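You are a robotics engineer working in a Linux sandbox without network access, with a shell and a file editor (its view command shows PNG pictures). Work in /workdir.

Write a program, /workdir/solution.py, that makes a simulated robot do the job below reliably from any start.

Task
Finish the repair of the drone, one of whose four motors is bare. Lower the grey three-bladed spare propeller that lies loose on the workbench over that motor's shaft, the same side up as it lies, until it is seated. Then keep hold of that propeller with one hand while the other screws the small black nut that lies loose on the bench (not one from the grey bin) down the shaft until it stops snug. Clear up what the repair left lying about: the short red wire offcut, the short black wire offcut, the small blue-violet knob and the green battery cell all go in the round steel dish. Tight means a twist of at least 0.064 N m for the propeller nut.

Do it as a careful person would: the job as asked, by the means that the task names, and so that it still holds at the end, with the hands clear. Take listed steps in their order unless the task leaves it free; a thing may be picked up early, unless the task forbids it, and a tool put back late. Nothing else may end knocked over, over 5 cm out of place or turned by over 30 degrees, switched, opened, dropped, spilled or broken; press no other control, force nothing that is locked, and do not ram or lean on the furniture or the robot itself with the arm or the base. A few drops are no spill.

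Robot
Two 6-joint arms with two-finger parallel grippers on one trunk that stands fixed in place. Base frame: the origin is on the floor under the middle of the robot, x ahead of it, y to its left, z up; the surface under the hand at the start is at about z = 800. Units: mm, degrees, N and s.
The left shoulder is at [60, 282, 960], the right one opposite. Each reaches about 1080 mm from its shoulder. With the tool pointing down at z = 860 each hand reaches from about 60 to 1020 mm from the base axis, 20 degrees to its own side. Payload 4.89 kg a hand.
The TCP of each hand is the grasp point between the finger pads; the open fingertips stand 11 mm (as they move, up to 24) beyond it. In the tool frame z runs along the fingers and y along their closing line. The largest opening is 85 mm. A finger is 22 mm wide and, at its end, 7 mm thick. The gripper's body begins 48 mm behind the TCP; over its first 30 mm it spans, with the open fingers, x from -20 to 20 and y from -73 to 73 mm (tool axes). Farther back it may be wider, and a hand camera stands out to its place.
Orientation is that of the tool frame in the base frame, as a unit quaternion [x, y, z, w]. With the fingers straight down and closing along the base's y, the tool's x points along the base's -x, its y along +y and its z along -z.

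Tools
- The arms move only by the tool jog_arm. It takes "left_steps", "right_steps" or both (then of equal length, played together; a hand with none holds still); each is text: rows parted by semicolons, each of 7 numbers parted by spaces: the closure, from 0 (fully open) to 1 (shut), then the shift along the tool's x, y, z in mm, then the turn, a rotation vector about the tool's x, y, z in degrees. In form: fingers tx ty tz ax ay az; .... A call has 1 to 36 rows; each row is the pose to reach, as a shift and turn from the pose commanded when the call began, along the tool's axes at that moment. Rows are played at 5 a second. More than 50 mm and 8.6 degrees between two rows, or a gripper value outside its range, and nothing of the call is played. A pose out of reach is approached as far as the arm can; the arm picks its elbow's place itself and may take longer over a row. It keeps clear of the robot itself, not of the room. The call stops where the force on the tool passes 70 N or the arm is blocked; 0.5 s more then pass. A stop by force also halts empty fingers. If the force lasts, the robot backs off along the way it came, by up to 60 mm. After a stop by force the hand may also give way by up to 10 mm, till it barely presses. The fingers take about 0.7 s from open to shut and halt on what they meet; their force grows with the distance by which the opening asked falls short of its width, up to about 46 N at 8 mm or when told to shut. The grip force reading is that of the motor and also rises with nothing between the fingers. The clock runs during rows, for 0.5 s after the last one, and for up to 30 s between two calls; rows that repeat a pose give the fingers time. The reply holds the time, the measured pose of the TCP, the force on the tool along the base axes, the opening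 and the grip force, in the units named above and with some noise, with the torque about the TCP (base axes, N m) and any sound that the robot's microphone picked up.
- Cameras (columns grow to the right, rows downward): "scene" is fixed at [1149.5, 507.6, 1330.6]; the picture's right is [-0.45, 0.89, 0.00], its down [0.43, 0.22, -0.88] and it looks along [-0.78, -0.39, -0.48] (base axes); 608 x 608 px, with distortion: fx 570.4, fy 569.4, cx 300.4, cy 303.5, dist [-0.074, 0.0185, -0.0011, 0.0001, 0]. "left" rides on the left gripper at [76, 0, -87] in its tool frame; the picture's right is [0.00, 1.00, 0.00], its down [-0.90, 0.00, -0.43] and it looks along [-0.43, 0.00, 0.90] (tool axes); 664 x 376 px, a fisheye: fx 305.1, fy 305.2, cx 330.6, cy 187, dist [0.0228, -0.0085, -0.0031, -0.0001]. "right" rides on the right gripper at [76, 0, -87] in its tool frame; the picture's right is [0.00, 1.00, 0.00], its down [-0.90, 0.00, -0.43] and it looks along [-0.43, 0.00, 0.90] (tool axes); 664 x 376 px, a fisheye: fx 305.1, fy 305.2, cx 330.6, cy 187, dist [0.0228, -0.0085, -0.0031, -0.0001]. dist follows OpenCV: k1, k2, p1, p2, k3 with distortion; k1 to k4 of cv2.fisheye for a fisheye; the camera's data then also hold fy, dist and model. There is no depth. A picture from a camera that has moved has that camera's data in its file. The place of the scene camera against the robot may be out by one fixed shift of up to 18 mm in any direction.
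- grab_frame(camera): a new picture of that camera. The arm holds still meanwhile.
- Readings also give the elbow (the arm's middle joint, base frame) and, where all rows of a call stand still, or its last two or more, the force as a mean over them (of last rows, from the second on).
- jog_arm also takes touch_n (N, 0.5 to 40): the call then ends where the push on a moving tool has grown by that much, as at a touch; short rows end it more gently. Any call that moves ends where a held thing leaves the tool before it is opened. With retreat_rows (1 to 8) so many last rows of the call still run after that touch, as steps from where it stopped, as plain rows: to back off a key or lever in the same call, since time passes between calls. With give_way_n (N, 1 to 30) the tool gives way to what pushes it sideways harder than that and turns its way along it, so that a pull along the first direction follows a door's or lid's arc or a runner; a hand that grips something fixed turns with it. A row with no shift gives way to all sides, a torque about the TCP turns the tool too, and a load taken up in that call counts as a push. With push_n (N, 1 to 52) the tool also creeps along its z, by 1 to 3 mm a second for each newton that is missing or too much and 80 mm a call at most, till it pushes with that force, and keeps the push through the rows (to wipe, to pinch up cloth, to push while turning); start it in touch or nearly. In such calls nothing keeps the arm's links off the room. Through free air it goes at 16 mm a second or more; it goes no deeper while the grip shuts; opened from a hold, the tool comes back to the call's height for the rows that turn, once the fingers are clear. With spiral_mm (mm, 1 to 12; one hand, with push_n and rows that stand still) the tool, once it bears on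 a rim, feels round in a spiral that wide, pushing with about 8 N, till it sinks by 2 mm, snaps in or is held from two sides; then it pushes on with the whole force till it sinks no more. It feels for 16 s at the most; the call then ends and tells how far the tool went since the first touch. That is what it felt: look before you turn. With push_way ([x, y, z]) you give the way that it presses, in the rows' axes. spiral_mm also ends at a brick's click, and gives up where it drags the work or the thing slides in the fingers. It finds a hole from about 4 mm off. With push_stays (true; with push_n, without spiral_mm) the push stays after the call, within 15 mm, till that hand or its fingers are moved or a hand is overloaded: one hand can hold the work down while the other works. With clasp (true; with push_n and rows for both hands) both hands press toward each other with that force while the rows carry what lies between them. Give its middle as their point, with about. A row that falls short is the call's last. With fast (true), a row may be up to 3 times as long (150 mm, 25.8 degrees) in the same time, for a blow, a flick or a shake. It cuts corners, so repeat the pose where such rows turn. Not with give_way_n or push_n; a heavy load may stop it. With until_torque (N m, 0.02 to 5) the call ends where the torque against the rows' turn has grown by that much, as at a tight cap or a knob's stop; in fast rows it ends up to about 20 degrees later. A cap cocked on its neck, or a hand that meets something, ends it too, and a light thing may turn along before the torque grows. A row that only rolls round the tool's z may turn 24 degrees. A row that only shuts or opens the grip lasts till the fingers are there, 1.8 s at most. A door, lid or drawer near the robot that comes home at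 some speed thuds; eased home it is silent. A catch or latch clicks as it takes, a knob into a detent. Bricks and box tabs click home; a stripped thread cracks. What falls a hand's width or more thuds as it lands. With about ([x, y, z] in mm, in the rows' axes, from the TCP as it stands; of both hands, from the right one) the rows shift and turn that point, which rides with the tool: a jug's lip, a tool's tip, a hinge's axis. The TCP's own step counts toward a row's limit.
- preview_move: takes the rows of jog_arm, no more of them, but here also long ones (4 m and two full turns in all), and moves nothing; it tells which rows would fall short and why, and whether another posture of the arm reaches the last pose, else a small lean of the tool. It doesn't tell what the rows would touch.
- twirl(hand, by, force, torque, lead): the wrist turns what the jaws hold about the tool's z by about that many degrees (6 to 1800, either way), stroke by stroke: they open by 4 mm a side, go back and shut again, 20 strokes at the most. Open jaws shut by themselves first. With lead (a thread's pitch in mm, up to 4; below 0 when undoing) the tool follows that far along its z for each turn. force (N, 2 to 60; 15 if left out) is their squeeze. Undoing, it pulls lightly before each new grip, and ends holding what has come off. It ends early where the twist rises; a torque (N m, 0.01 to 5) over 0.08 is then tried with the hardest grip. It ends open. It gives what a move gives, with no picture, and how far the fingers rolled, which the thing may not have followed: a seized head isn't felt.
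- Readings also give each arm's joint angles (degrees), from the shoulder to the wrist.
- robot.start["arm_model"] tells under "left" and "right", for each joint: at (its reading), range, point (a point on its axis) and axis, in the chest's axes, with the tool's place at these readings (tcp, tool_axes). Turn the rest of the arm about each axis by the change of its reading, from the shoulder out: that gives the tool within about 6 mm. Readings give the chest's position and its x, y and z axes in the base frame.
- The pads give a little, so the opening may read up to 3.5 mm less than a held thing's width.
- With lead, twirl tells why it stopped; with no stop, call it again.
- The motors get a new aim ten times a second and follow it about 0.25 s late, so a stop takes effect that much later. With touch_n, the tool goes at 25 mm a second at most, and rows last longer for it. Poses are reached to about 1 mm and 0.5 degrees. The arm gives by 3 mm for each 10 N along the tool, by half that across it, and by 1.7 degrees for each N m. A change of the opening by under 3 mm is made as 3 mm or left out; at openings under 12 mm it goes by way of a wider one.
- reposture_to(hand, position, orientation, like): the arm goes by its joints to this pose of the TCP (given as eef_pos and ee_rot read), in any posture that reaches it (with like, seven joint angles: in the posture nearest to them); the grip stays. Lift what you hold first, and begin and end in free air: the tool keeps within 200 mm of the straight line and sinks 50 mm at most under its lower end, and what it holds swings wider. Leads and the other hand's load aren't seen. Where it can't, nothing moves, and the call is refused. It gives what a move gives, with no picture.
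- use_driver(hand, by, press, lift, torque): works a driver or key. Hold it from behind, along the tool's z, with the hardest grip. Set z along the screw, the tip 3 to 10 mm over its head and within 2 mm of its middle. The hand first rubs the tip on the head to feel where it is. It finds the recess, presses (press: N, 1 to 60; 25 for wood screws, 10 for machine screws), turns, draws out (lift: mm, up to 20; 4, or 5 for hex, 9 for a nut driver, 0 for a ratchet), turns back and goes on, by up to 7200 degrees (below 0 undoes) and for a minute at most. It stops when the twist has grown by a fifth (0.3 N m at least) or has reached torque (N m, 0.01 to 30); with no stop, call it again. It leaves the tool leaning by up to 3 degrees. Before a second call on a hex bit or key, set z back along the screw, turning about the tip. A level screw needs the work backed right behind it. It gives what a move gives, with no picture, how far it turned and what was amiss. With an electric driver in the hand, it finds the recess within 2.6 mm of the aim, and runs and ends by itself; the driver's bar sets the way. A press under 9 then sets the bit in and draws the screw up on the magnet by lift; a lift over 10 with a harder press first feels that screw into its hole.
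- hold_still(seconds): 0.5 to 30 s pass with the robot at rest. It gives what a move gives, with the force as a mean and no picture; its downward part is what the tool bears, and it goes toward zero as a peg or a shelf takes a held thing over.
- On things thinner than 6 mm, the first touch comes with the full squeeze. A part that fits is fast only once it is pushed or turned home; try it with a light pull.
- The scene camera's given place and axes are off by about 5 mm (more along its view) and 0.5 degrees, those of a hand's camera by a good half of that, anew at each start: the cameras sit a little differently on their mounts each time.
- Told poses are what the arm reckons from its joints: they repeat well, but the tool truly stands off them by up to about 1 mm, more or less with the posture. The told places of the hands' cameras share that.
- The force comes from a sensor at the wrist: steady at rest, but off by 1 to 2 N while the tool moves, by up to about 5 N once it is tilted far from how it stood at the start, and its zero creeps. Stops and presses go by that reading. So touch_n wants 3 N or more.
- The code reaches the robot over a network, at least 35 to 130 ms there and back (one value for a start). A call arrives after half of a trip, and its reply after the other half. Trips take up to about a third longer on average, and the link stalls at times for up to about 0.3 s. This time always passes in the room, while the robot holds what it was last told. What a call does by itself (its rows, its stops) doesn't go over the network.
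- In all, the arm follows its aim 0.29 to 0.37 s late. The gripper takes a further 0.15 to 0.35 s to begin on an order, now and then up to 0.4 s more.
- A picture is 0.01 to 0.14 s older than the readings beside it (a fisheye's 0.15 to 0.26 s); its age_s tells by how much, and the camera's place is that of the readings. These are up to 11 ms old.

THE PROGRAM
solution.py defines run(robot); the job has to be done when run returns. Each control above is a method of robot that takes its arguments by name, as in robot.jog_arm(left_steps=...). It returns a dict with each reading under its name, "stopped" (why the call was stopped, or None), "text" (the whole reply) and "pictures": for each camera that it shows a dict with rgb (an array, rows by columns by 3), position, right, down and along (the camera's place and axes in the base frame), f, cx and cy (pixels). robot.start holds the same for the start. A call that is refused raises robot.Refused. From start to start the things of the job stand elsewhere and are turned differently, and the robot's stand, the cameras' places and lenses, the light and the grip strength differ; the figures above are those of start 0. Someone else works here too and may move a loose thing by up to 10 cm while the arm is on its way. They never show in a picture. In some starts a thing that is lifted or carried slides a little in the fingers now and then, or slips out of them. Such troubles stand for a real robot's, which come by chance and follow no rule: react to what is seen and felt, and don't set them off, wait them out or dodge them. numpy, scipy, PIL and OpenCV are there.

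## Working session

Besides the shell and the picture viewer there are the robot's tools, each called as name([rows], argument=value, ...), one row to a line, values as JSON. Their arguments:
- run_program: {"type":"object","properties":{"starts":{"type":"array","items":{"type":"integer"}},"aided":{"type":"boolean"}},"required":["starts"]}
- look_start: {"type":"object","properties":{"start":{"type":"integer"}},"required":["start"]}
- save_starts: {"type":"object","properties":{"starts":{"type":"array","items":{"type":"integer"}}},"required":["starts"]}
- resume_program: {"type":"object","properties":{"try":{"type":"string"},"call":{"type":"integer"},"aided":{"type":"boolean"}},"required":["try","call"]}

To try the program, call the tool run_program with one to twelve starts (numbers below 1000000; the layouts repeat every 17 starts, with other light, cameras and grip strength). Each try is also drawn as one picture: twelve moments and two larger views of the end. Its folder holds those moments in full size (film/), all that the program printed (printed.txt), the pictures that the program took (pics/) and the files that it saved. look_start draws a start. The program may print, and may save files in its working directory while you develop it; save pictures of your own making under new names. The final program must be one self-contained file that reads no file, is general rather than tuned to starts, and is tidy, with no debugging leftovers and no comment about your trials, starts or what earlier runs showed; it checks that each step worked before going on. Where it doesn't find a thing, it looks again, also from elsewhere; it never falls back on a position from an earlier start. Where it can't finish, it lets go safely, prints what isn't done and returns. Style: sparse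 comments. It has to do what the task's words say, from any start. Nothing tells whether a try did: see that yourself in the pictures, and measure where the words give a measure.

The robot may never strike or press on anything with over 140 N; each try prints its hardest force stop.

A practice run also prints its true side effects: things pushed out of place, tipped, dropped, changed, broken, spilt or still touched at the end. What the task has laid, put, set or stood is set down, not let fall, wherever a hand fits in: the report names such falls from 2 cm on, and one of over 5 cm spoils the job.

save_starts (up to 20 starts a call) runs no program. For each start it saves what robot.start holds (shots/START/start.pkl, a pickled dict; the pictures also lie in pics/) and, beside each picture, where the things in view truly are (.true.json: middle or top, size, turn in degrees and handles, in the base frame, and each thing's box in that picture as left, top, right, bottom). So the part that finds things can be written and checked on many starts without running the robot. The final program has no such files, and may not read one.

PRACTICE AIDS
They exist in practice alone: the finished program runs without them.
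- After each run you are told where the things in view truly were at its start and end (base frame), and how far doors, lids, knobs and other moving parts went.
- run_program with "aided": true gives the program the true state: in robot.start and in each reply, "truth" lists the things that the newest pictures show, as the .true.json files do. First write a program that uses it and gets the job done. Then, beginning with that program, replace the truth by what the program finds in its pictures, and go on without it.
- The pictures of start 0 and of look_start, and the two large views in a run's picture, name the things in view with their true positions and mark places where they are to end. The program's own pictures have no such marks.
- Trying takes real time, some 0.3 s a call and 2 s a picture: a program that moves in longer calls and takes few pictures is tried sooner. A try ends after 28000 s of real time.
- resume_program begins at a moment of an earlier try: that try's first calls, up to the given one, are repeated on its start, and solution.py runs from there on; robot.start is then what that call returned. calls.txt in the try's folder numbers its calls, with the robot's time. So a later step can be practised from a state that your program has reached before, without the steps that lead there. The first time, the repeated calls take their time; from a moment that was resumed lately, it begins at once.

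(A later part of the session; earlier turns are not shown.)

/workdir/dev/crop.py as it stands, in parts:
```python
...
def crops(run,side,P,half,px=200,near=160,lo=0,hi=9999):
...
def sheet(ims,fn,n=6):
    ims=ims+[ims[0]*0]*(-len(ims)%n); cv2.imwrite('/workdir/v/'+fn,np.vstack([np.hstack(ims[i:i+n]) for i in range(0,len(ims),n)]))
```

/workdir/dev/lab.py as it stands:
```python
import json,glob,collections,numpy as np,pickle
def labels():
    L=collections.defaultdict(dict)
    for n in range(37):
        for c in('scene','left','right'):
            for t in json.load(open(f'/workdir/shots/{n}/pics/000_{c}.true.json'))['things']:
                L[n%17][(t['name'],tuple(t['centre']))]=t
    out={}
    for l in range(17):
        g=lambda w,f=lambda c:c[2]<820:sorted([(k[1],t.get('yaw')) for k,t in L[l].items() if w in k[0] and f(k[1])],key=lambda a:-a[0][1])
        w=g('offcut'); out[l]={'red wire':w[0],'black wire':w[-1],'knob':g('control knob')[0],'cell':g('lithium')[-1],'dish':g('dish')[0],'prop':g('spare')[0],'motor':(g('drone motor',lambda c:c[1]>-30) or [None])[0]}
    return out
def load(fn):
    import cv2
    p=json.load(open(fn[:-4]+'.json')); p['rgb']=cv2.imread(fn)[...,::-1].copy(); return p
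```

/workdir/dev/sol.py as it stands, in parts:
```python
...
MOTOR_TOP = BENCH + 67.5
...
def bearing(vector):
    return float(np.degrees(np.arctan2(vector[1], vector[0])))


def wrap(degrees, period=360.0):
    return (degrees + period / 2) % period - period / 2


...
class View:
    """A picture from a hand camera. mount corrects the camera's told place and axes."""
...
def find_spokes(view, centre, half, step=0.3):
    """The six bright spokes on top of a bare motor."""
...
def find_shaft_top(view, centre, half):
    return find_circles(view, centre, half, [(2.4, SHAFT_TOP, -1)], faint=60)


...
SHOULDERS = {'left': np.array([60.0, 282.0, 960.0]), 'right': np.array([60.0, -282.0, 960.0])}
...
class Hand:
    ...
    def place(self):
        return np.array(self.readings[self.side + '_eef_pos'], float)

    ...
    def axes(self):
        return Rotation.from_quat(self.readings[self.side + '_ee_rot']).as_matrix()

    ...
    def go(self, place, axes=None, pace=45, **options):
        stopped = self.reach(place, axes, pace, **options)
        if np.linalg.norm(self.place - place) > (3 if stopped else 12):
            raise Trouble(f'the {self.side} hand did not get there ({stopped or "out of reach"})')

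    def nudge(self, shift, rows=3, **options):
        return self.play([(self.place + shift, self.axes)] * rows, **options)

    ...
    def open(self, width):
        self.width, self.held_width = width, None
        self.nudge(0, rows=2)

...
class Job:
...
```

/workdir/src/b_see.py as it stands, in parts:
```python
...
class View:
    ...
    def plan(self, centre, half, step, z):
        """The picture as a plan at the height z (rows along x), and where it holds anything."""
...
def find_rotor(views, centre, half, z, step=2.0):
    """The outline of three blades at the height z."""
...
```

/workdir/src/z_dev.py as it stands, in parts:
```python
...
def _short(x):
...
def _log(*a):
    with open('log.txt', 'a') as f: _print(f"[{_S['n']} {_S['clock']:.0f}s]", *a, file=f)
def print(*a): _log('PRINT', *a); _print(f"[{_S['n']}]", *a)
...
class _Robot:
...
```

```bash
cd /workdir && cat src/c_move.py src/z_dev.py src/build.sh; cat runs/033_start203/printed.txt; ls runs/033_start203 runs/033_start203/pics | head -80
```

```text
# ---------------------------------------------------------------- moving

SHOULDERS = {'left': np.array([60.0, 282.0, 960.0]), 'right': np.array([60.0, -282.0, 960.0])}
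CRUISE = BENCH + 160
TWIST_LIMIT = 150


def finger_reach(opening):
    return float(np.interp(opening, [0, 13, 25, 40, 60, 85], [24.5, 24.7, 24.3, 23.1, 19.2, 11.0]))


def hand_points(opening):
    """Points on the outside of the gripper and its camera, in the tool frame."""
    tip, pad, knuckle = finger_reach(opening), opening / 2, 63 + opening / 8
    points = [(x, y, z) for x, z in ((70, -92), (90, -81), (101, -104), (-55, -80)) for y in (-15, 15)]
    points += [(-50, y, z) for y in (-30, 30) for z in (-130, -180, -230)]
    for z in (tip, 12, 0, -10, -18, -35, -52, -68, -85):
        wide = np.interp(-z, [10, 18, 68], [pad + 8, pad + 32, knuckle])
        thick = np.interp(-z, [10, 18, 35], [11, 14, 19])
        across = np.linspace(pad, wide, 2 if z > -18 else 4)
        points += [(x, side * y, z) for x in (-thick, 0, thick) for side in (-1, 1) for y in across]
    return np.array(points, float)


def drawn_back(place, axes, lift):
    """The place that lies back along the fingers and so much higher."""
    return place + axes[:, 2] * lift / axes[2, 2]


def cruising(place, axes):
    return drawn_back(place, axes, max(CRUISE - place[2], 0))


class Hand:
    def __init__(self, robot, side, readings):
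        self.robot, self.side, self.readings = robot, side, readings
        self.mount = np.zeros(6)
        self.calibrated = False
        self.overviews = []
        self.width = 85.0
        self.held_width = None
        self.taken_at = None
        self.snapped = False

    @property
    def place(self):
        return np.array(self.readings[self.side + '_eef_pos'], float)

    @property
    def axes(self):
        return Rotation.from_quat(self.readings[self.side + '_ee_rot']).as_matrix()

    @property
    def opening(self):
        return float(self.readings[self.side + '_opening'])

    @property
    def force(self):
        return np.array(self.readings[self.side + '_force'], float)

    def facing(self, place):
        return bearing(place - SHOULDERS[self.side])

    def twist(self, place, axes):
        """How far the wrist is rolled from the middle of its range."""
        return wrap(bearing(axes[:, 1]) - 90 - self.facing(place))

    def look(self):
        return View(self.robot.grab_frame(camera=self.side)['pictures'][self.side], self.mount)

    def use(self, tool, **arguments):
        reply = tool(**arguments)
        self.readings.update(reply)
        self.snapped |= any(line.startswith('heard') and 'snap' in line for line in reply['text'].splitlines())
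        return reply['stopped']

    def steps(self, poses):
        """Poses in the base frame as this hand's rows."""
        place, axes = self.place, self.axes
        rows, last = [], np.zeros(3)
        for p, a in poses:
            turn = Rotation.from_matrix(axes.T @ a).as_rotvec(degrees=True)
            if np.linalg.norm(turn - last) > 180:
                turn *= 1 - 360 / np.linalg.norm(turn)
            rows.append(' '.join(f'{value:.3f}' for value in (1 - self.width / 85, *(axes.T @ (p - place)), *turn)))
            last = turn
        return {self.side + '_steps': ';'.join(rows)}

    def play(self, poses, **options):
        """Runs through poses; tells why the call was stopped, if it was."""
        stopped = self.use(self.robot.jog_arm, **self.steps(poses), **options)
        if self.held_width is not None and self.opening < 0.4 * self.held_width:
            self.held_width = None
            raise Slipped('it slipped out of the fingers')
        return stopped

    def route(self, start, goal, pace=45, turn=8):
        """Poses on the straight way between two poses, rolling the way that the wrist can."""
        yaws = [self.facing(place) + self.twist(place, axes) for place, axes in (start, goal)]
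        leans = [Rotation.from_euler('z', -yaw, degrees=True) * Rotation.from_matrix(axes)
                 for yaw, (_, axes) in zip(yaws, (start, goal))]
        way, swing = goal[0] - start[0], yaws[1] - yaws[0]
        tip = (leans[1] * leans[0].inv()).as_rotvec(degrees=True)
        count = int(np.ceil(max(np.linalg.norm(way) / pace, np.linalg.norm([swing, *tip]) / turn, 1)))
        return [(start[0] + share * way,
                 (Rotation.from_euler('z', yaws[0] + share * swing, degrees=True)
                  * Rotation.from_rotvec(share * tip, degrees=True) * leans[0]).as_matrix())
                for share in np.arange(1, count + 1) / count]

    def reach(self, place, axes=None, pace=45, **options):
        """Goes straight to a pose, until a stop; tells why it stopped, if it did."""
        goal = place, self.axes if axes is None else axes
        turn, most, rest = (18, 9, 2) if options.get('fast') else (8, 20, 1)
        while True:
            poses = self.route((self.place, self.axes), goal, pace, turn)
            if len(poses) <= most:
                return self.play(poses + poses[-1:] * rest, **options)
            stopped = self.play(poses[:most], **options)
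            if stopped:
                return stopped
            if np.linalg.norm(self.place - poses[most - 1][0]) > 15:
                raise Trouble('the arm cannot follow')

    def go(self, place, axes=None, pace=45, **options):
        stopped = self.reach(place, axes, pace, **options)
        if np.linalg.norm(self.place - place) > (3 if stopped else 12):
            raise Trouble(f'the {self.side} hand did not get there ({stopped or "out of reach"})')

    def nudge(self, shift, rows=3, **options):
        return self.play([(self.place + shift, self.axes)] * rows, **options)

    def press(self, force, rows, **options):
        return self.nudge(0, rows, push_n=force, push_way=(self.axes.T @ -UP).tolist(), **options)

    def settle(self, place, point=(0, 0, 0)):
        """Brings a point of the tool as near to a place as the arm's finest step allows."""
        for _ in range(5):
            error = place - self.place - self.axes @ point
            if np.abs(error).max() < 0.6:
                return
            if self.nudge(error * (np.abs(error) >= 0.6), rows=2, touch_n=8):
                raise Trouble('something is in the way')

    def rise(self):
        if self.place[2] < CRUISE - 5:
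            self.go(cruising(self.place, self.axes), pace=25)

    def travel(self, place, axes):
        """Goes over everything on the bench, and comes down along the fingers."""
        self.rise()
        if self.held_width is None:
            self.go(cruising(place, axes), axes, pace=65, fast=True)
        else:
            self.go(cruising(place, axes), axes, pace=35)
        if place[2] < CRUISE - 1:
            self.go(place, axes, pace=15)

    def can_travel(self, place, axes):
        start = cruising(self.place, self.axes), self.axes
        poses = [start, *self.route(start, (cruising(place, axes), axes), 80, 25), (place, axes)]
        return 'fall short' not in self.robot.preview_move(**self.steps(poses))['text']

    def park(self):
        self.travel(np.array([400.0, np.copysign(450, SHOULDERS[self.side][1]), BENCH + 260]), pointing_down())

    def open(self, width):
        self.width, self.held_width = width, None
        self.nudge(0, rows=2)

    def grasp(self, least, most, pressing=False):
        self.width = 0.0
        if pressing:
            self.press(8, rows=3)
        else:
            self.nudge(0)
        if not least < self.opening < most:
            self.open(self.opening + 14)
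            raise Trouble('the fingers did not close on it')
        self.held_width, self.taken_at = self.opening, (self.place, self.axes)

    def set_down(self, place, axes):
        """Lowers what is held until it is at the place or touches, and lets go."""
        self.reach(place + 6 * UP, axes, pace=5, touch_n=7)
        if self.place[2] < place[2] + 9:
            self.reach(place, axes, pace=1.5, touch_n=5)
        if self.place[2] > place[2] + 14:
            raise Trouble('something is in the way')
        self.open(self.opening + 8)

    def back_off(self):
        """Puts back what is carried, lets go of anything else and gets clear."""
        if self.held_width is not None:
            place, axes = self.taken_at
            self.travel(place - 40 * axes[:, 2], axes)
            self.set_down(place + 0.5 * UP, axes)
        elif self.opening > self.width + 2:
            self.open(min(self.opening + 14, 85))
        self.rise()

    def calibrate(self, marks):
        """Fits the camera's mount so that all marks, (view, place), stand on one upright line."""
        pixels = [view.pixel(place) for view, place in marks]

        def misfit(x):
            errors = [View(view.picture, x[:6]).pixel(at_height(x[6:], place[2])) - uv
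                      for (view, place), uv in zip(marks, pixels)]
            return np.concatenate([np.ravel(errors) / 0.4, x[:3] / 2.0, x[3:6] / 0.25])

        start = np.r_[self.mount, np.mean([place[:2] for _, place in marks], 0)]
        fit = optimize.least_squares(misfit, start, loss='soft_l1', f_scale=2.0)
        self.mount, self.calibrated = fit.x[:6], True
        return fit.x[6:]


# ==== DEV TAIL
import time as _t, functools as _f, traceback as _tb
np.set_printoptions(precision=2, suppress=True, linewidth=200)
_S = {'n': 0, 'truth': [], 'clock': 0}
def _short(x):
    if isinstance(x, Sighting): return f'S({x.place} a{x.angle:.0f} s{x.score:.2f})'
    if isinstance(x, np.ndarray):
        if x.shape == (3, 3): return f'yaw{wrap(bearing(x[:,1])-90):.0f}/lean{np.degrees(np.arcsin(x[2,0])):.0f}'
        return str(x) if x.size < 9 else 'arr'
    if isinstance(x, (tuple, list)): return '(' + ','.join(_short(i) for i in x[:6]) + ')'
    if isinstance(x, (float, np.floating)): return f'{x:.2f}'
    if isinstance(x, (str, int, bool, np.bool_, type(None))): return str(x)
    return '_'
_print = print
def _log(*a):
    with open('log.txt', 'a') as f: _print(f"[{_S['n']} {_S['clock']:.0f}s]", *a, file=f)
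def print(*a): _log('PRINT', *a); _print(f"[{_S['n']}]", *a)
def _trace(owner, name, args=True):
    fn = owner[name] if isinstance(owner, dict) else getattr(owner, name)
    @_f.wraps(fn)
    def w(*a, **k):
        r = fn(*a, **k); _log(name, _short([x for x in a if isinstance(x, str)]) if args else '', '->', _short(r)); return r
    owner.__setitem__(name, w) if isinstance(owner, dict) else setattr(owner, name, w)
for _n in ('find_spokes', 'find_rotor', 'find_dish', 'find_hub', 'find_shaft_top', 'nut_in_fingers'): _trace(globals(), _n)
for _n in ('agreed', 'roomiest', 'aim_hub', 'aim_nut', 'lower_onto_shaft', 'lies_in_dish', 'attempt', 'nut_is_on_shaft', 'nut_lies_on_side'): _trace(Job, _n)
_cal = Hand.calibrate
def _c(self, marks):
    r = _cal(self, marks)
    e = [View(v.picture, self.mount).pixel(at_height(r, p[2])) - v.pixel(p) for v, p in marks]
    _log('calibrate', self.side, self.mount, r, 'n', len(marks), 'res', np.abs(e).max().round(2)); return r
Hand.calibrate = _c
_crowd = Job.crowding
def _cr(self, *a, **k):
    r = _crowd(self, *a, **k); _log('crowding min/median/max', _short((r.min(), np.median(r), r.max()))); return r
Job.crowding = _cr
class _Robot:
    def __init__(s, r): s.r = r; s.start = r.start; s.Refused = r.Refused
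    def __getattr__(s, name):
        def call(**k):
            r = getattr(s.r, name)(**k); _S['n'] += 1; _S['clock'] = r.get('clock', _S['clock'])
            if name == 'preview_move':
                if 'short' in r['text']: _log('  preview', r['text'].split(':')[2].split(';')[0])
                return r
            if r.get('truth') and name == 'grab_frame':
                t = [(q['name'][-9:], *[round(c) for c in q['centre']], q.get('yaw'), q.get('tilt')) for q in r['truth']
                     if any(w in q['name'] for w in ('spare', 'offcut', 'control knob', 'lithium', 'dish', 'propeller'))]
                new = [q for q in t if q not in _S['truth']]; _S['truth'] += new
                if new: _log('TRUTH', new)
            if name != 'grab_frame':
                h = k.get('hand') or ('left' if 'left_steps' in k else 'right')
                ex = [l for l in r['text'].split('\n') if l and not l.startswith(('left', 'right', 'chest', 'clock'))]
                opt = {a: b for a, b in k.items() if not a.endswith('steps') and a not in ('push_way', 'hand')}
                opt.pop('fast', 0)
                if ex or opt or r[h + '_eef_pos'][2] < 925:
                    _log(' ', h[0], opt or '', r[h + '_eef_pos'], 'F', r[h + '_force'], 'op', r[h + '_opening'], *ex)
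            return r
        return call
def run(robot):
    t0 = _t.time(); Job(_Robot(robot)).run(); print('real', round(_t.time() - t0), 'cpu', round(_t.process_time()), 'clock', _S['clock'])
cd /workdir
if [ "$1" = final ]; then cat src/a_head.py src/b_see.py src/c_move.py src/d_job.py > solution.py
else cat src/a_head.py src/b_see.py src/c_move.py src/d_job.py src/z_dev.py $1 > solution.py; fi
python3 -c "import solution" && rm -rf __pycache__
screw down the nut: the grip shut on nothing
screw down the nut: the grip shut on nothing
screw down the nut: the grip shut on nothing
screw down the nut: the grip shut on nothing
screw down the nut: the left hand did not get there (out of reach)
getting clear: the left hand did not get there (out of reach)
screw down the nut: the left hand did not get there (out of reach)
getting clear: the left hand did not get there (out of reach)
screw down the nut: the left hand did not get there (out of reach)
getting clear: the left hand did not get there (out of reach)
screw down the nut: the left hand did not get there (out of reach)
getting clear: the left hand did not get there (out of reach)
NOT DONE: screw down the nut
runs/033_start203:
calls.txt
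film
film.png
pics
printed.txt
solution.py

runs/033_start203/pics:
000_left.json
000_left.png
000_right.json
000_right.png
000_scene.json
000_scene.png
003_left.json
003_left.png
006_left.json
006_left.png
010_right.json
010_right.png
012_right.json
012_right.png
014_right.json
014_right.png
020_left.json
020_left.png
024_left.json
024_left.png
029_left.json
029_left.png
034_left.json
034_left.png
040_left.json
040_left.png
046_left.json
046_left.png
051_left.json
051_left.png
055_left.json
055_left.png
060_left.json
060_left.png
065_left.json
065_left.png
078_left.json
078_left.png
100_left.json
100_left.png
103_left.json
103_left.png
107_left.json
107_left.png
110_left.json
110_left.png
115_left.json
115_left.png
120_left.json
120_left.png
136_left.json
136_left.png
154_left.json
154_left.png
157_left.json
157_left.png
182_left.json
182_left.png
185_left.json
185_left.png
207_left.json
207_left.png
210_left.json
210_left.png
236_left.json
236_left.png
239_left.json
239_left.png
249_left.json
249_left.png
252_left.json
```

```bash
cd /workdir && sed -n '78,125p' runs/033_start203/calls.txt | cut -c1-230; cat dev/crop.py; cat dev/ed.py
```

```text
78 141.1 s jog_arm
79 143.1 s jog_arm
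80 143.2 s grab_frame
81 143.4 s preview_move
82 145.6 s jog_arm
83 145.8 s grab_frame
84 150.8 s preview_move
85 152.6 s jog_arm
86 152.7 s grab_frame
87 153.5 s preview_move
88 156.1 s jog_arm
89 156.2 s grab_frame
90 156.8 s preview_move
91 159.4 s jog_arm
92 161.6 s jog_arm
93 161.7 s grab_frame
94 163.2 s preview_move
95 166.2 s jog_arm
96 168.4 s jog_arm
97 168.5 s grab_frame
98 171.8 s jog_arm
99 173.2 s jog_arm
100 174.8 s jog_arm
101 177.0 s jog_arm
102 179.3 s jog_arm
103 181.2 s jog_arm
104 183.8 s jog_arm
105 186.6 s jog_arm
106 189.0 s jog_arm
107 191.2 s jog_arm
108 193.4 s jog_arm
109 195.1 s jog_arm
110 196.3 s jog_arm
111 196.4 s grab_frame
112 198.5 s jog_arm
113 199.7 s jog_arm
114 202.1 s jog_arm
115 204.1 s jog_arm
116 214.7 s jog_arm
117 216.3 s jog_arm
118 217.5 s jog_arm
119 219.9 s twirl
120 221.5 s jog_arm
121 223.3 s jog_arm
122 225.5 s jog_arm
123 228.3 s jog_arm
124 228.4 s preview_move
125 231.3 s jog_arm
import sys,glob,json,numpy as np,cv2
sys.path.insert(0,'/workdir/dev')
from lab import load
from sol import *
def pics(run,side=None):
    return sorted(glob.glob(f'/workdir/runs/{run}/pics/*_{side or "*t"}.png'))
def crops(run,side,P,half,px=200,near=160,lo=0,hi=9999):
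    out=[]
    for fn in pics(run,side):
        k=int(fn.split('/')[-1].split('_')[0]); p=load(fn)
        if lo<=k<=hi and apart(p['position'],P)<near:
            v=View(p,np.zeros(6)); u=v.pixel(np.array(P,float)); s=half*305/np.linalg.norm(v.origin-P)
            if not(0<u[0]<664 and 0<u[1]<376): continue
            M=np.array([[px/2/s,0,px/2-u[0]*px/2/s],[0,px/2/s,px/2-u[1]*px/2/s]])
            im=cv2.warpAffine(p['rgb'],M,(px,px),flags=cv2.INTER_CUBIC)[...,::-1].copy()
            cv2.putText(im,str(k),(2,14),0,.5,(0,0,255),1); out.append(im)
    return out
def sheet(ims,fn,n=6):
    ims=ims+[ims[0]*0]*(-len(ims)%n); cv2.imwrite('/workdir/v/'+fn,np.vstack([np.hstack(ims[i:i+n]) for i in range(0,len(ims),n)]))
def sub(fn, a, b):
    s=open(fn).read(); assert s.count(a)==1,(fn,s.count(a),a); open(fn,'w').write(s.replace(a,b))
def between(fn, a, b, new):
    s=open(fn).read(); i=s.index(a); j=s.index(b,i); open(fn,'w').write(s[:i]+new+s[j:])
A,B,C,D,Z=['/workdir/src/'+n+'.py' for n in('a_head','b_see','c_move','d_job','z_dev')]
```

```bash
cd /workdir && grep grab_frame runs/033_start203/calls.txt | head -30 | tr '\n' ';'; echo; ls runs/033_start203/pics/*.png | head -36 | xargs -n1 basename | tr '\n' ' '; echo; cat dev/lab.py | head -30; python3 - <<'E'
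import json,glob
for f in sorted(glob.glob('/workdir/runs/033_start203/pics/*_left.json'))[:26]:
    j=json.load(open(f)); print(f[-14:], [round(x,1) for x in j['position']], [round(x,2) for x in j['along']])
E
```

```text
3 4.5 s grab_frame;5 7.3 s grab_frame;8 12.9 s grab_frame;10 14.8 s grab_frame;12 16.7 s grab_frame;16 29.7 s grab_frame;19 34.3 s grab_frame;23 40.1 s grab_frame;27 44.2 s grab_frame;32 49.8 s grab_frame;37 55.4 s grab_frame;41 66.8 s grab_frame;44 74.3 s grab_frame;48 82.2 s grab_frame;52 93.0 s grab_frame;62 112.9 s grab_frame;80 143.2 s grab_frame;83 145.8 s grab_frame;86 152.7 s grab_frame;89 156.2 s grab_frame;93 161.7 s grab_frame;97 168.5 s grab_frame;111 196.4 s grab_frame;126 231.4 s grab_frame;129 234.1 s grab_frame;151 290.9 s grab_frame;154 293.5 s grab_frame;173 346.4 s grab_frame;176 348.9 s grab_frame;198 458.9 s grab_frame;
000_left.png 000_right.png 000_scene.png 003_left.png 006_left.png 010_right.png 012_right.png 014_right.png 020_left.png 024_left.png 029_left.png 034_left.png 040_left.png 046_left.png 051_left.png 055_left.png 060_left.png 065_left.png 078_left.png 100_left.png 103_left.png 107_left.png 110_left.png 115_left.png 120_left.png 136_left.png 154_left.png 157_left.png 182_left.png 185_left.png 207_left.png 210_left.png 236_left.png 239_left.png 249_left.png 252_left.png 
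import json,glob,collections,numpy as np,pickle
def labels():
    L=collections.defaultdict(dict)
    for n in range(37):
        for c in('scene','left','right'):
            for t in json.load(open(f'/workdir/shots/{n}/pics/000_{c}.true.json'))['things']:
                L[n%17][(t['name'],tuple(t['centre']))]=t
    out={}
    for l in range(17):
        g=lambda w,f=lambda c:c[2]<820:sorted([(k[1],t.get('yaw')) for k,t in L[l].items() if w in k[0] and f(k[1])],key=lambda a:-a[0][1])
        w=g('offcut'); out[l]={'red wire':w[0],'black wire':w[-1],'knob':g('control knob')[0],'cell':g('lithium')[-1],'dish':g('dish')[0],'prop':g('spare')[0],'motor':(g('drone motor',lambda c:c[1]>-30) or [None])[0]}
    return out
def load(fn):
    import cv2
    p=json.load(open(fn[:-4]+'.json')); p['rgb']=cv2.imread(fn)[...,::-1].copy(); return p
/000_left.json [619.5, 401.5, 1149.7] [0.43, -0.0, -0.9]
/003_left.json [323.9, 340.9, 1176.9] [0.43, -0.0, -0.9]
/006_left.json [654.3, 61.2, 1107.1] [0.43, -0.0, -0.9]
/020_left.json [679.6, 101.1, 1046.4] [0.41, -0.12, -0.9]
/024_left.json [782.3, -40.6, 1047.2] [-0.1, 0.42, -0.9]
/029_left.json [841.3, 161.1, 1046.6] [-0.31, -0.3, -0.9]
/034_left.json [772.9, 150.3, 1012.0] [-0.12, -0.41, -0.91]
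/040_left.json [677.9, 98.9, 1011.3] [0.42, -0.12, -0.9]
/046_left.json [730.3, 4.0, 1011.9] [0.12, 0.41, -0.9]
/051_left.json [408.1, 416.3, 1045.8] [0.4, 0.15, -0.9]
/055_left.json [574.3, 366.8, 1047.3] [-0.33, 0.27, -0.9]
/060_left.json [498.7, 563.2, 1046.8] [-0.07, -0.42, -0.9]
/065_left.json [487.0, 440.9, 985.3] [-0.07, 0.02, -1.0]
/078_left.json [758.9, 106.8, 1036.5] [0.06, -0.05, -1.0]
/100_left.json [731.5, 4.3, 1047.7] [0.12, 0.41, -0.9]
/103_left.json [679.5, 100.0, 1046.9] [0.41, -0.12, -0.9]
/107_left.json [503.5, 78.2, 1045.2] [0.4, -0.18, -0.9]
/110_left.json [581.8, -70.1, 1046.1] [-0.05, 0.43, -0.9]
/115_left.json [667.6, 120.6, 1048.0] [-0.34, -0.25, -0.91]
/120_left.json [493.9, 42.8, 963.0] [0.43, 0.04, -0.9]
/136_left.json [710.8, 142.0, 1037.1] [0.24, -0.36, -0.9]
/154_left.json [729.9, 1.2, 1047.1] [0.12, 0.41, -0.9]
/157_left.json [677.3, 95.6, 1046.4] [0.42, -0.12, -0.9]
/182_left.json [725.1, 5.8, 1046.7] [0.12, 0.41, -0.9]
/185_left.json [673.0, 100.5, 1046.5] [0.41, -0.12, -0.9]
/207_left.json [725.1, 6.2, 1047.0] [0.12, 0.41, -0.9]
```

```bash
cd /workdir && sh src/build.sh final && cp solution.py dev/sol.py && cat > /tmp/a.py <<'E'
import sys; sys.path.insert(0,'/workdir/dev')
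from crop import *
run='033_start203'
P=[747,77,884.5]
ims=[]
for k in (20,24,29,34,40,46,78,100,103,136,154,157):
    fn=f'/workdir/runs/{run}/pics/{k:03d}_left.png'; p=load(fn); v=View(p,np.zeros(6))
    t=find_shaft_top(v,np.array(P,float),8)
    s=find_spokes(v,np.array(P,float),10)
    print(k,'top',t.place.round(1),round(t.score,2),'spokes',s.place.round(1),round(s.score,2))
sheet(crops(run,'left',P,25,250,near=200,hi=160),'a.png',n=4)
E
python3 /tmp/a.py
```

```text
20 top [753.1  77.1 884.5] 0.44 spokes [752.8  77.  867.5] 0.46
24 top [750.9  79.8 884.5] 0.42 spokes [750.9  79.8 867.5] 0.41
29 top [750.2  75.1 884.5] 0.31 spokes [750.3  74.9 867.5] 0.38
34 top [751.9  75.  884.5] 0.46 spokes [751.8  75.4 867.5] 0.46
40 top [754.3  77.4 884.5] 0.45 spokes [753.9  77.2 867.5] 0.47
46 top [752.5  79.9 884.5] 0.61 spokes [752.4  79.2 867.5] 0.48
78 top [749.6  77.1 884.5] 0.56 spokes [749.7  77.  867.5] 0.51
100 top [752.9  78.5 884.5] 0.61 spokes [752.7  78.  867.5] 0.27
103 top [753.6  77.8 884.5] 0.47 spokes [753.8  77.3 867.5] 0.25
136 top [748.1  76.  884.5] 0.51 spokes [747.6  76.2 867.5] 0.29
154 top [746.6  80.1 884.5] 0.62 spokes [746.4  79.7 867.5] 0.26
157 top [747.4  79.3 884.5] 0.52 spokes [747.3  78.6 867.5] 0.24
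```

View /workdir/v/a.png

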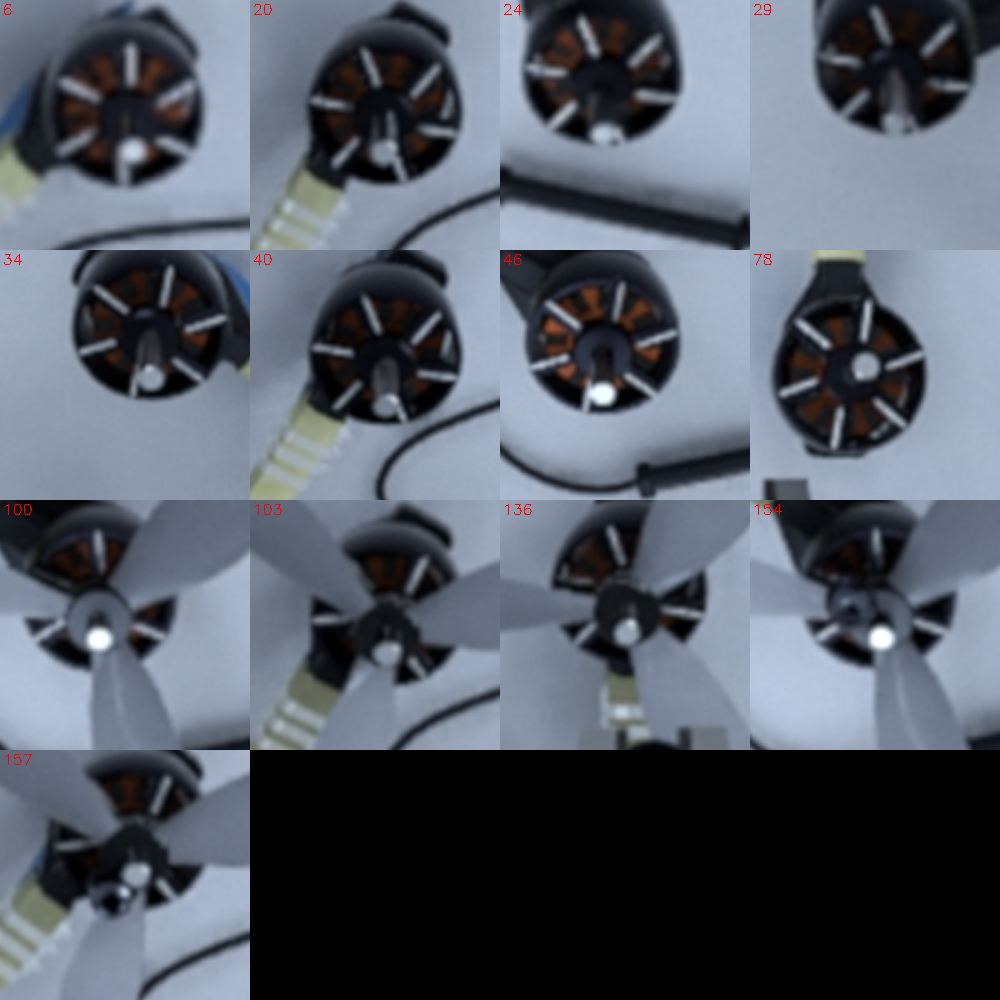

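```bash
cd /workdir && cat > dev/e23.py <<'E'

def run(robot):
    R = _Robot(robot); job = Job(R); hand = job.right
    def show(t):
        r = robot.grab_frame(camera='left'); q2 = robot.grab_frame(camera='right')
        _log(t, hand.place, _short(hand.axes), hand.opening, hand.force, [(q['name'][-9:], q['centre'], q.get('yaw'), q.get('tilt')) for q in r['truth'] + q2['truth'] if ('spare' in q['name'] or 'motor' in q['name']) and q['centre'][1] > 0])
    hand.width = 40
    show('start')
    place = hand.place + 40 * hand.axes[:, 2]; axes = hand.axes
    for k in (3, 2, 1, 0):
        hand.go(place - 10 * k * axes[:, 2], axes, pace=8); show('in %d' % k)
    hand.width = 11
    hand.nudge(0, rows=4); show('shut')
E
sh src/build.sh dev/e23.py
```

```text
(no output)
```

resume_program(try="033_start203", call=107, aided=true)

```text
start 203: the program ran to its end; ended at 201 s after 17 calls; force stops 0; side effects: nut fr is still touched; spare prop cw is still touched; picture: runs/035_start203/film.png
truly, at the start (base frame, mm): drone motor middle [752.0, 77.0, 859.0], turned to 0.0 degrees (shut 0.0, open 360.0); clockwise spare propeller middle [467.0, 433.0, 805.0], turned -83.0 degrees; lithium cell middle [410.0, -88.0, 809.0], turned -166.0 degrees; steel parts dish middle [444.0, -211.0, 815.0], turned 95.0 degrees; control knob middle [532.0, -61.0, 810.0], turned 159.0 degrees; wire offcut middle [470.0, 26.0, 802.0], turned 161.0 degrees; wire offcut middle [580.0, 9.0, 802.0], turned 168.0 degrees; pitch stick middle [688.0, 364.0, 861.0], turned to 0.0 degrees (shut -28.0, open 28.0); throttle stick middle [676.0, 456.0, 858.0], turned to -28.0 degrees (shut -28.0, open 28.0); arming switch middle [721.0, 472.0, 858.0], turned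 to -0.0 degrees (shut 0.0, open 40.0); radio power switch middle [684.0, 414.0, 846.0], slid to -0.0 (shut 0.0, open 8.0); radio transmitter middle [690.0, 410.0, 821.0], turned -90.0 degrees; deep kit box catch middle [635.0, -254.0, 854.0], turned to 90.0 degrees (shut 0.0, open 90.0); propeller nut middle [701.0, -110.0, 879.0], turned 180.0 degrees; anticlockwise propeller middle [692.0, -97.0, 873.0], turned 180.0 degrees; drone motor middle [701.0, -110.0, 859.0], turned to -0.0 degrees (shut 0.0, open 360.0)
truly, at the end (base frame, mm): drone motor middle [755.0, 79.0, 859.0], turned to -15.2 degrees (shut 0.0, open 360.0); clockwise spare propeller middle [771.0, 80.0, 873.0], turned 69.0 degrees; lithium cell middle [410.0, -88.0, 809.0], turned -166.0 degrees; steel parts dish middle [444.0, -211.0, 815.0], turned 95.0 degrees; control knob middle [532.0, -61.0, 810.0], turned 159.0 degrees; wire offcut middle [470.0, 26.0, 802.0], turned 161.0 degrees; wire offcut middle [580.0, 9.0, 802.0], turned 168.0 degrees; propeller nut middle [753.0, 176.0, 936.0], turned 123.0 degrees; test probe middle [706.0, 165.0, 805.0], turned 177.0 degrees; test probe middle [716.0, 221.0, 805.0], turned 174.0 degrees; drone motor middle [701.0, -108.0, 859.0], turned to 0.0 degrees (shut 0.0, open 360.0); anticlockwise propeller middle [693.0, -95.0, 873.0], turned 179.0 degrees; propeller nut middle [701.0, -108.0, 879.0], turned 179.0 degrees; quadcopter drone middle [851.0, -48.0, 858.0], turned 165.0 degrees; black power lead middle [817.0, -99.0, 858.0]; brown power lead middle [817.0, -104.0, 855.0]
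truly, parts that move: drone motor turns from 0 (shut) to 360 (open) degrees: 0 at the start, 0 to 0.2 on the way, 0.2 at the end; pitch stick turns from -28 (shut) to 28 (open) degrees: 0 at the start, 0 to 0 on the way, 0 at the end; throttle stick turns from -28 (shut) to 28 (open) degrees: -28 at the start, -28 to -28 on the way, -28 at the end; arming switch turns from 0 (shut) to 40 (open) degrees: -0 at the start, -0 to -0 on the way, -0 at the end; radio power switch slides from 0 (shut) to 8 (open) mm: -0 at the start, -0 to -0 on the way, -0 at the end; deep kit box catch turns from 0 (shut) to 90 (open) degrees: 90 at the start, 90 to 90 on the way, 90 at the end; drone motor turns from 0 (shut) to 360 (open) degrees: -0 at the start, -0 to -0 on the way, 0 at the end; drone motor turns from 0 (shut) to 360 (open) degrees: 0 at the start, -15.3 to 0 on the way, -15.3 at the end
```

```bash
cd /workdir; cut -c1-330 runs/035_start203/log.txt
```

```text
[0 0s] start [689.3  42.5 873.5] yaw29/lean-46 40.3 [-0.7 -1.6  0.1] [('one motor', [753.0, 77.0, 859.0], None, None), ('propeller', [769.0, 78.0, 873.0], 70.0, 0), ('one motor', [753.0, 77.0, 859.0], None, None), ('propeller', [769.0, 78.0, 873.0], 70.0, 0)]
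[1 193s]   r  [695.1, 48.3, 867.4] F [-0.6, -1.1, -0.2] op 40.3
[1 193s] in 3 [695.1  48.3 867.4] yaw29/lean-46 40.3 [-0.6 -1.1 -0.2] [('one motor', [753.0, 77.0, 859.0], None, None), ('propeller', [769.0, 78.0, 873.0], 70.0, 0), ('one motor', [753.0, 77.0, 859.0], None, None), ('propeller', [769.0, 78.0, 873.0], 70.0, 0)]
[2 195s]   r  [700.3, 53.9, 861.6] F [-0.9, -1.3, -0.1] op 40.3
[2 195s] in 2 [700.3  53.9 861.6] yaw29/lean-46 40.3 [-0.9 -1.3 -0.1] [('one motor', [753.0, 77.0, 859.0], None, None), ('propeller', [769.0, 78.0, 873.0], 70.0, 0), ('one motor', [753.0, 77.0, 859.0], None, None), ('propeller', [769.0, 78.0, 873.0], 70.0, 0)]
[3 196s]   r  [706.8, 59.3, 855.3] F [-0.6, -1.4, 0.2] op 40.3
[3 196s] in 1 [706.8  59.3 855.3] yaw29/lean-46 40.3 [-0.6 -1.4  0.2] [('one motor', [753.0, 77.0, 859.0], None, None), ('propeller', [769.0, 78.0, 873.0], 70.0, 0), ('one motor', [753.0, 77.0, 859.0], None, None), ('propeller', [769.0, 78.0, 873.0], 70.0, 0)]
[4 198s]   r  [709.7, 63.5, 852.9] F [-6.9, -5.4, 8.4] op 40.3
[4 198s] in 0 [709.7  63.5 852.9] yaw29/lean-46 40.3 [-6.9 -5.4  8.4] [('one motor', [754.0, 78.0, 859.0], None, None), ('propeller', [770.0, 79.0, 873.0], 69.0, 0), ('one motor', [754.0, 78.0, 859.0], None, None), ('propeller', [770.0, 79.0, 873.0], 69.0, 0)]
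[5 200s]   r  [710.5, 62.8, 852.6] F [-5.7, -5.8, 6.3] op 12.0
[5 200s] shut [710.5  62.8 852.6] yaw28/lean-46 12.0 [-5.7 -5.8  6.3] [('one motor', [755.0, 79.0, 859.0], None, None), ('propeller', [771.0, 80.0, 873.0], 69.0, 0), ('one motor', [755.0, 79.0, 859.0], None, None), ('propeller', [771.0, 80.0, 873.0], 69.0, 0)]
```

```bash
cd /workdir && ls runs/035_start203/pics/*.png | tail -14 | xargs -n1 basename | tr '\n' ' '; cat > /tmp/a.py <<'E'
import sys; sys.path.insert(0,'/workdir/dev')
from crop import *
run='033_start203'
V=[View(load(f'/workdir/runs/{run}/pics/{k:03d}_left.png'),np.zeros(6)) for k in (100,103)]
P=np.array([752.5,77.7,884.5])
r=find_rotor(V,P,8,MOTOR_TOP+5.5,1.0); print(r)
for v in V: print(find_rotor([v],P,8,MOTOR_TOP+5.5,1.0))
towards = bearing(SHOULDERS['right'] - P); print('towards',towards, towards + wrap(r.angle - towards, 120))
ims=[]
for k in (100,103,136):
    v=View(load(f'/workdir/runs/{run}/pics/{k:03d}_left.png'),np.zeros(6))
    im,seen=v.plan(P,110,0.5,MOTOR_TOP+5.5); ims.append(np.clip(im[::-1,::-1,::-1],0,255).astype(np.uint8))
f=sorted(glob.glob('/workdir/runs/035_start203/pics/*.png'))
for fn in [x for x in f if 'left' in x][-2:]:
    v=View(load(fn),np.zeros(6))
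    im,seen=v.plan(P,110,0.5,MOTOR_TOP+5.5); ims.append(np.clip(im[::-1,::-1,::-1],0,255).astype(np.uint8))
fn=[x for x in f if 'right' in x][-2]
im=cv2.imread(fn)[:, 144:520]; ims.append(cv2.resize(im,ims[0].shape[1::-1]))
sheet(ims,'a.png',n=3)
E
python3 /tmp/a.py
```

```text
134_left.png 135_right.png 137_left.png 138_right.png 140_left.png 141_right.png 143_left.png 144_right.png 146_left.png 147_right.png 150_left.png 151_right.png Sighting(place=array([753.19514474,  77.53585948, 873.        ]), angle=90.0, score=0.3812984228134155)
Sighting(place=array([752.33131042,  77.13637943, 873.        ]), angle=88.75, score=0.3896024823188782)
Sighting(place=array([753.23877394,  77.45641243, 873.        ]), angle=90.0, score=0.38266071677207947)
towards -152.5516254103523 -150.0
```

View /workdir/v/a.png

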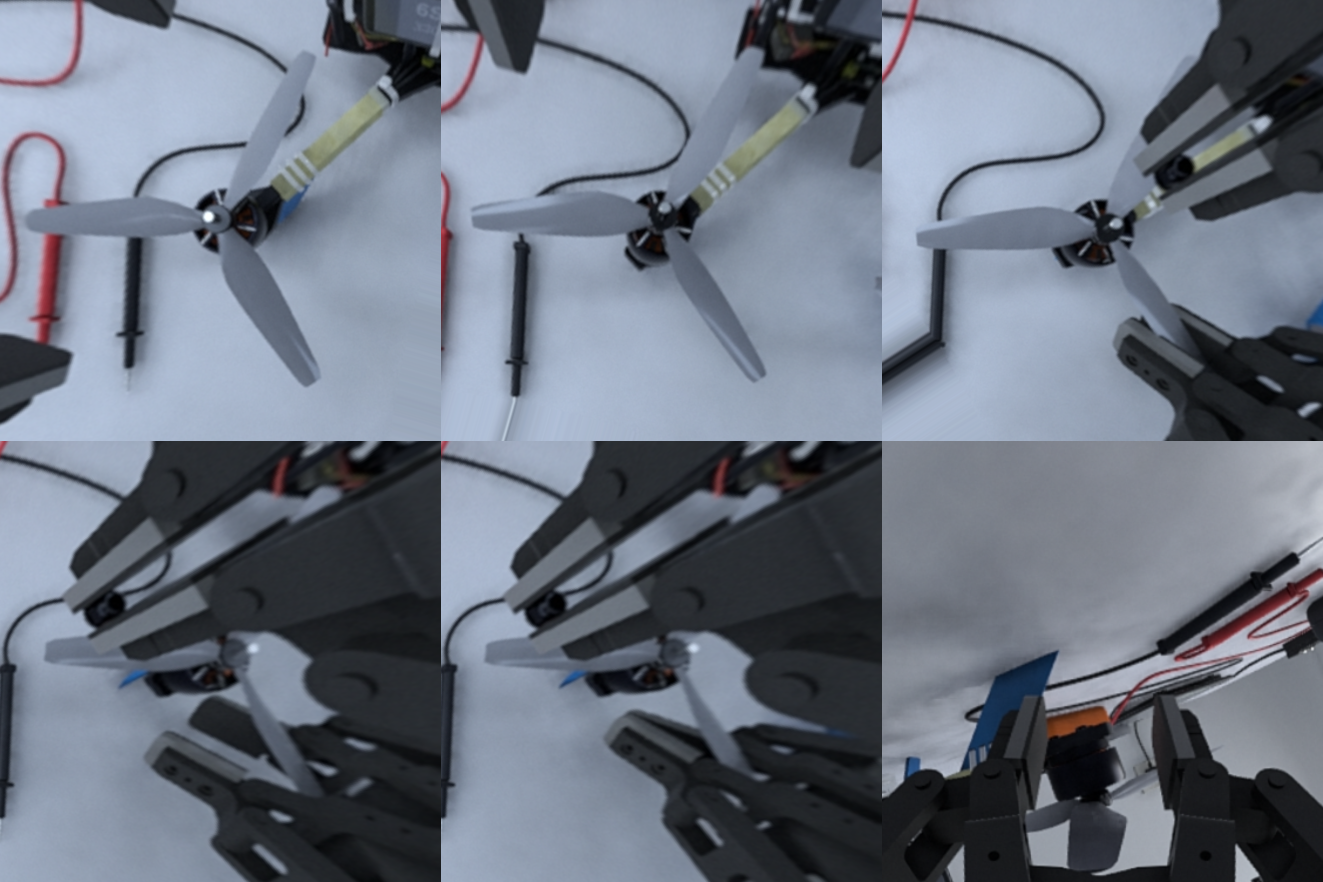

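```bash
cd /workdir && cat > dev/e23.py <<'E'

def run(robot):
    R = _Robot(robot); job = Job(R); hand = job.right
    def show(t):
        r = robot.grab_frame(camera='left'); q2 = robot.grab_frame(camera='right')
        _log(t, hand.place, _short(hand.axes), hand.opening, hand.force, [(q['name'][-9:], q['centre'], q.get('yaw'), q.get('tilt')) for q in r['truth'] if ('spare' in q['name'] or 'motor' in q['name']) and q['centre'][1] > 0])
    hand.width = 40
    show('start')
    hand.width = 11
    hand.nudge(0, rows=4); show('shut')
    for k in range(3):
        R.hold_still(seconds=1.5); show('wait')
E
sh src/build.sh dev/e23.py
```

```text
(no output)
```

resume_program(try="033_start203", call=107, aided=true)

```text
start 203: the program ran to its end; ended at 201 s after 14 calls; force stops 0; side effects: nut fr is still touched; spare prop cw is still touched; picture: runs/036_start203/film.png
truly, at the start (base frame, mm): drone motor middle [752.0, 77.0, 859.0], turned to 0.0 degrees (shut 0.0, open 360.0); clockwise spare propeller middle [467.0, 433.0, 805.0], turned -83.0 degrees; lithium cell middle [410.0, -88.0, 809.0], turned -166.0 degrees; steel parts dish middle [444.0, -211.0, 815.0], turned 95.0 degrees; control knob middle [532.0, -61.0, 810.0], turned 159.0 degrees; wire offcut middle [470.0, 26.0, 802.0], turned 161.0 degrees; wire offcut middle [580.0, 9.0, 802.0], turned 168.0 degrees; pitch stick middle [688.0, 364.0, 861.0], turned to 0.0 degrees (shut -28.0, open 28.0); throttle stick middle [676.0, 456.0, 858.0], turned to -28.0 degrees (shut -28.0, open 28.0); arming switch middle [721.0, 472.0, 858.0], turned to -0.0 degrees (shut 0.0, open 40.0); radio power switch middle [684.0, 414.0, 846.0], slid to -0.0 (shut 0.0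, open 8.0); radio transmitter middle [690.0, 410.0, 821.0], turned -90.0 degrees; deep kit box catch middle [635.0, -254.0, 854.0], turned to 90.0 degrees (shut 0.0, open 90.0); propeller nut middle [701.0, -110.0, 879.0], turned 180.0 degrees; anticlockwise propeller middle [692.0, -97.0, 873.0], turned 180.0 degrees; drone motor middle [701.0, -110.0, 859.0], turned to -0.0 degrees (shut 0.0, open 360.0)
truly, at the end (base frame, mm): drone motor middle [753.0, 77.0, 859.0], turned to -14.2 degrees (shut 0.0, open 360.0); clockwise spare propeller middle [769.0, 78.0, 873.0], turned 68.0 degrees; lithium cell middle [410.0, -88.0, 809.0], turned -166.0 degrees; steel parts dish middle [444.0, -211.0, 815.0], turned 95.0 degrees; control knob middle [532.0, -61.0, 810.0], turned 159.0 degrees; wire offcut middle [470.0, 26.0, 802.0], turned 161.0 degrees; wire offcut middle [580.0, 9.0, 802.0], turned 168.0 degrees; propeller nut middle [753.0, 176.0, 936.0], turned 123.0 degrees; test probe middle [706.0, 165.0, 805.0], turned 177.0 degrees; anticlockwise propeller middle [692.0, -97.0, 873.0], turned 180.0 degrees; propeller nut middle [701.0, -110.0, 879.0], turned 180.0 degrees; drone motor middle [701.0, -110.0, 859.0], turned to 0.0 degrees (shut 0.0, open 360.0); test probe middle [716.0, 221.0, 805.0], turned 174.0 degrees; quadcopter drone middle [850.0, -48.0, 858.0], turned 165.0 degrees; black power lead middle [816.0, -100.0, 858.0]; brown power lead middle [816.0, -105.0, 855.0]
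truly, parts that move: drone motor turns from 0 (shut) to 360 (open) degrees: 0 at the start, 0 to 0 on the way, 0 at the end; pitch stick turns from -28 (shut) to 28 (open) degrees: 0 at the start, 0 to 0 on the way, 0 at the end; throttle stick turns from -28 (shut) to 28 (open) degrees: -28 at the start, -28 to -28 on the way, -28 at the end; arming switch turns from 0 (shut) to 40 (open) degrees: -0 at the start, -0 to -0 on the way, -0 at the end; radio power switch slides from 0 (shut) to 8 (open) mm: -0 at the start, -0 to -0 on the way, -0 at the end; deep kit box catch turns from 0 (shut) to 90 (open) degrees: 90 at the start, 90 to 90 on the way, 90 at the end; drone motor turns from 0 (shut) to 360 (open) degrees: -0 at the start, -0 to -0 on the way, 0 at the end; drone motor turns from 0 (shut) to 360 (open) degrees: -15.3 at the start, -15.3 to -14.2 on the way, -14.2 at the end
```

```bash
cd /workdir && cut -c1-300 runs/036_start203/log.txt; grep -h -A1 "op 40" runs/030_start10[0-9]/log.txt | grep " r " | grep -v "op 40" | cut -c1-160 | head -24
```

```text
[0 0s] start [689.3  42.5 873.5] yaw29/lean-46 40.3 [-0.7 -1.6  0.1] [('one motor', [753.0, 77.0, 859.0], None, None), ('propeller', [769.0, 78.0, 873.0], 70.0, 0)]
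[1 194s]   r  [689.3, 42.4, 873.5] F [-0.7, -1.6, 0.2] op 15.5
[1 194s] shut [689.3  42.4 873.5] yaw29/lean-46 15.5 [-0.7 -1.6  0.2] [('one motor', [753.0, 77.0, 859.0], None, None), ('propeller', [769.0, 78.0, 873.0], 68.0, 0)]
[2 196s]   r {'seconds': 1.5} [689.3, 42.4, 873.5] F [-0.4, -1.5, 0.6] op 15.5
[2 196s] wait [689.3  42.4 873.5] yaw29/lean-46 15.5 [-0.7 -1.6  0.2] [('one motor', [753.0, 77.0, 859.0], None, None), ('propeller', [769.0, 78.0, 873.0], 68.0, 0)]
[3 198s]   r {'seconds': 1.5} [689.3, 42.4, 873.5] F [-0.5, -1.7, 0.5] op 15.5
[3 198s] wait [689.3  42.4 873.5] yaw29/lean-46 15.5 [-0.7 -1.6  0.2] [('one motor', [753.0, 77.0, 859.0], None, None), ('propeller', [769.0, 78.0, 873.0], 68.0, 0)]
[4 201s]   r {'seconds': 1.5} [689.3, 42.4, 873.5] F [-0.4, -1.1, 0.3] op 15.5
[4 201s] wait [689.3  42.4 873.5] yaw29/lean-46 15.5 [-0.7 -1.6  0.2] [('one motor', [753.0, 77.0, 859.0], None, None), ('propeller', [769.0, 78.0, 873.0], 68.0, 0)]
[105 180s]   r  [689.5, 43.0, 873.0] F [0.3, 0.3, -1.6] op 15.6
[121 190s]   r  [690.0, 39.7, 873.0] F [-1.0, -0.9, 2.4] op 15.7
[106 175s]   r  [735.5, 45.8, 873.0] F [1.9, -3.1, -0.1] op 15.7
[122 205s]   r  [686.0, -5.2, 874.5] F [1.7, -0.1, -0.5] op 15.6
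[107 181s]   r  [682.9, -44.0, 874.0] F [-1.8, 0.5, -3.6] op 15.9
[123 214s]   r  [637.2, -51.2, 874.4] F [0.0, -1.4, -0.4] op 16.0
[107 183s]   r  [637.2, 40.5, 874.2] F [1.0, -0.2, -3.5] op 15.7
[106 179s]   r  [688.0, -8.2, 874.1] F [-1.3, -1.2, 1.9] op 15.6
[113 184s]   r  [735.7, 1.0, 873.5] F [-0.4, 0.2, 1.5] op 15.7
```

```bash
cd /workdir && cat > dev/e23.py <<'E'

def run(robot):
    R = _Robot(robot); job = Job(R); hand = job.right; left = job.left
    def show(t):
        r = robot.grab_frame(camera='left'); q2 = robot.grab_frame(camera='right')
        _log(t, hand.place, _short(hand.axes), hand.opening, hand.force, 'L', left.place, left.force, job.right.readings['right_joint angles'], [(q['name'][-9:], q['centre'], q.get('yaw'), q.get('tilt')) for q in r['truth'] if ('spare' in q['name'] or 'motor' in q['name']) and q['centre'][1] > 0])
    hand.width = 11; left.width = 0
    show('start')
    left.go(np.array([752.5, 77.7, 960])); show('over')
    left.go(np.array([752.5, 77.7, 950]), pace=15); show('down')
E
sh src/build.sh dev/e23.py
```

```text
(no output)
```

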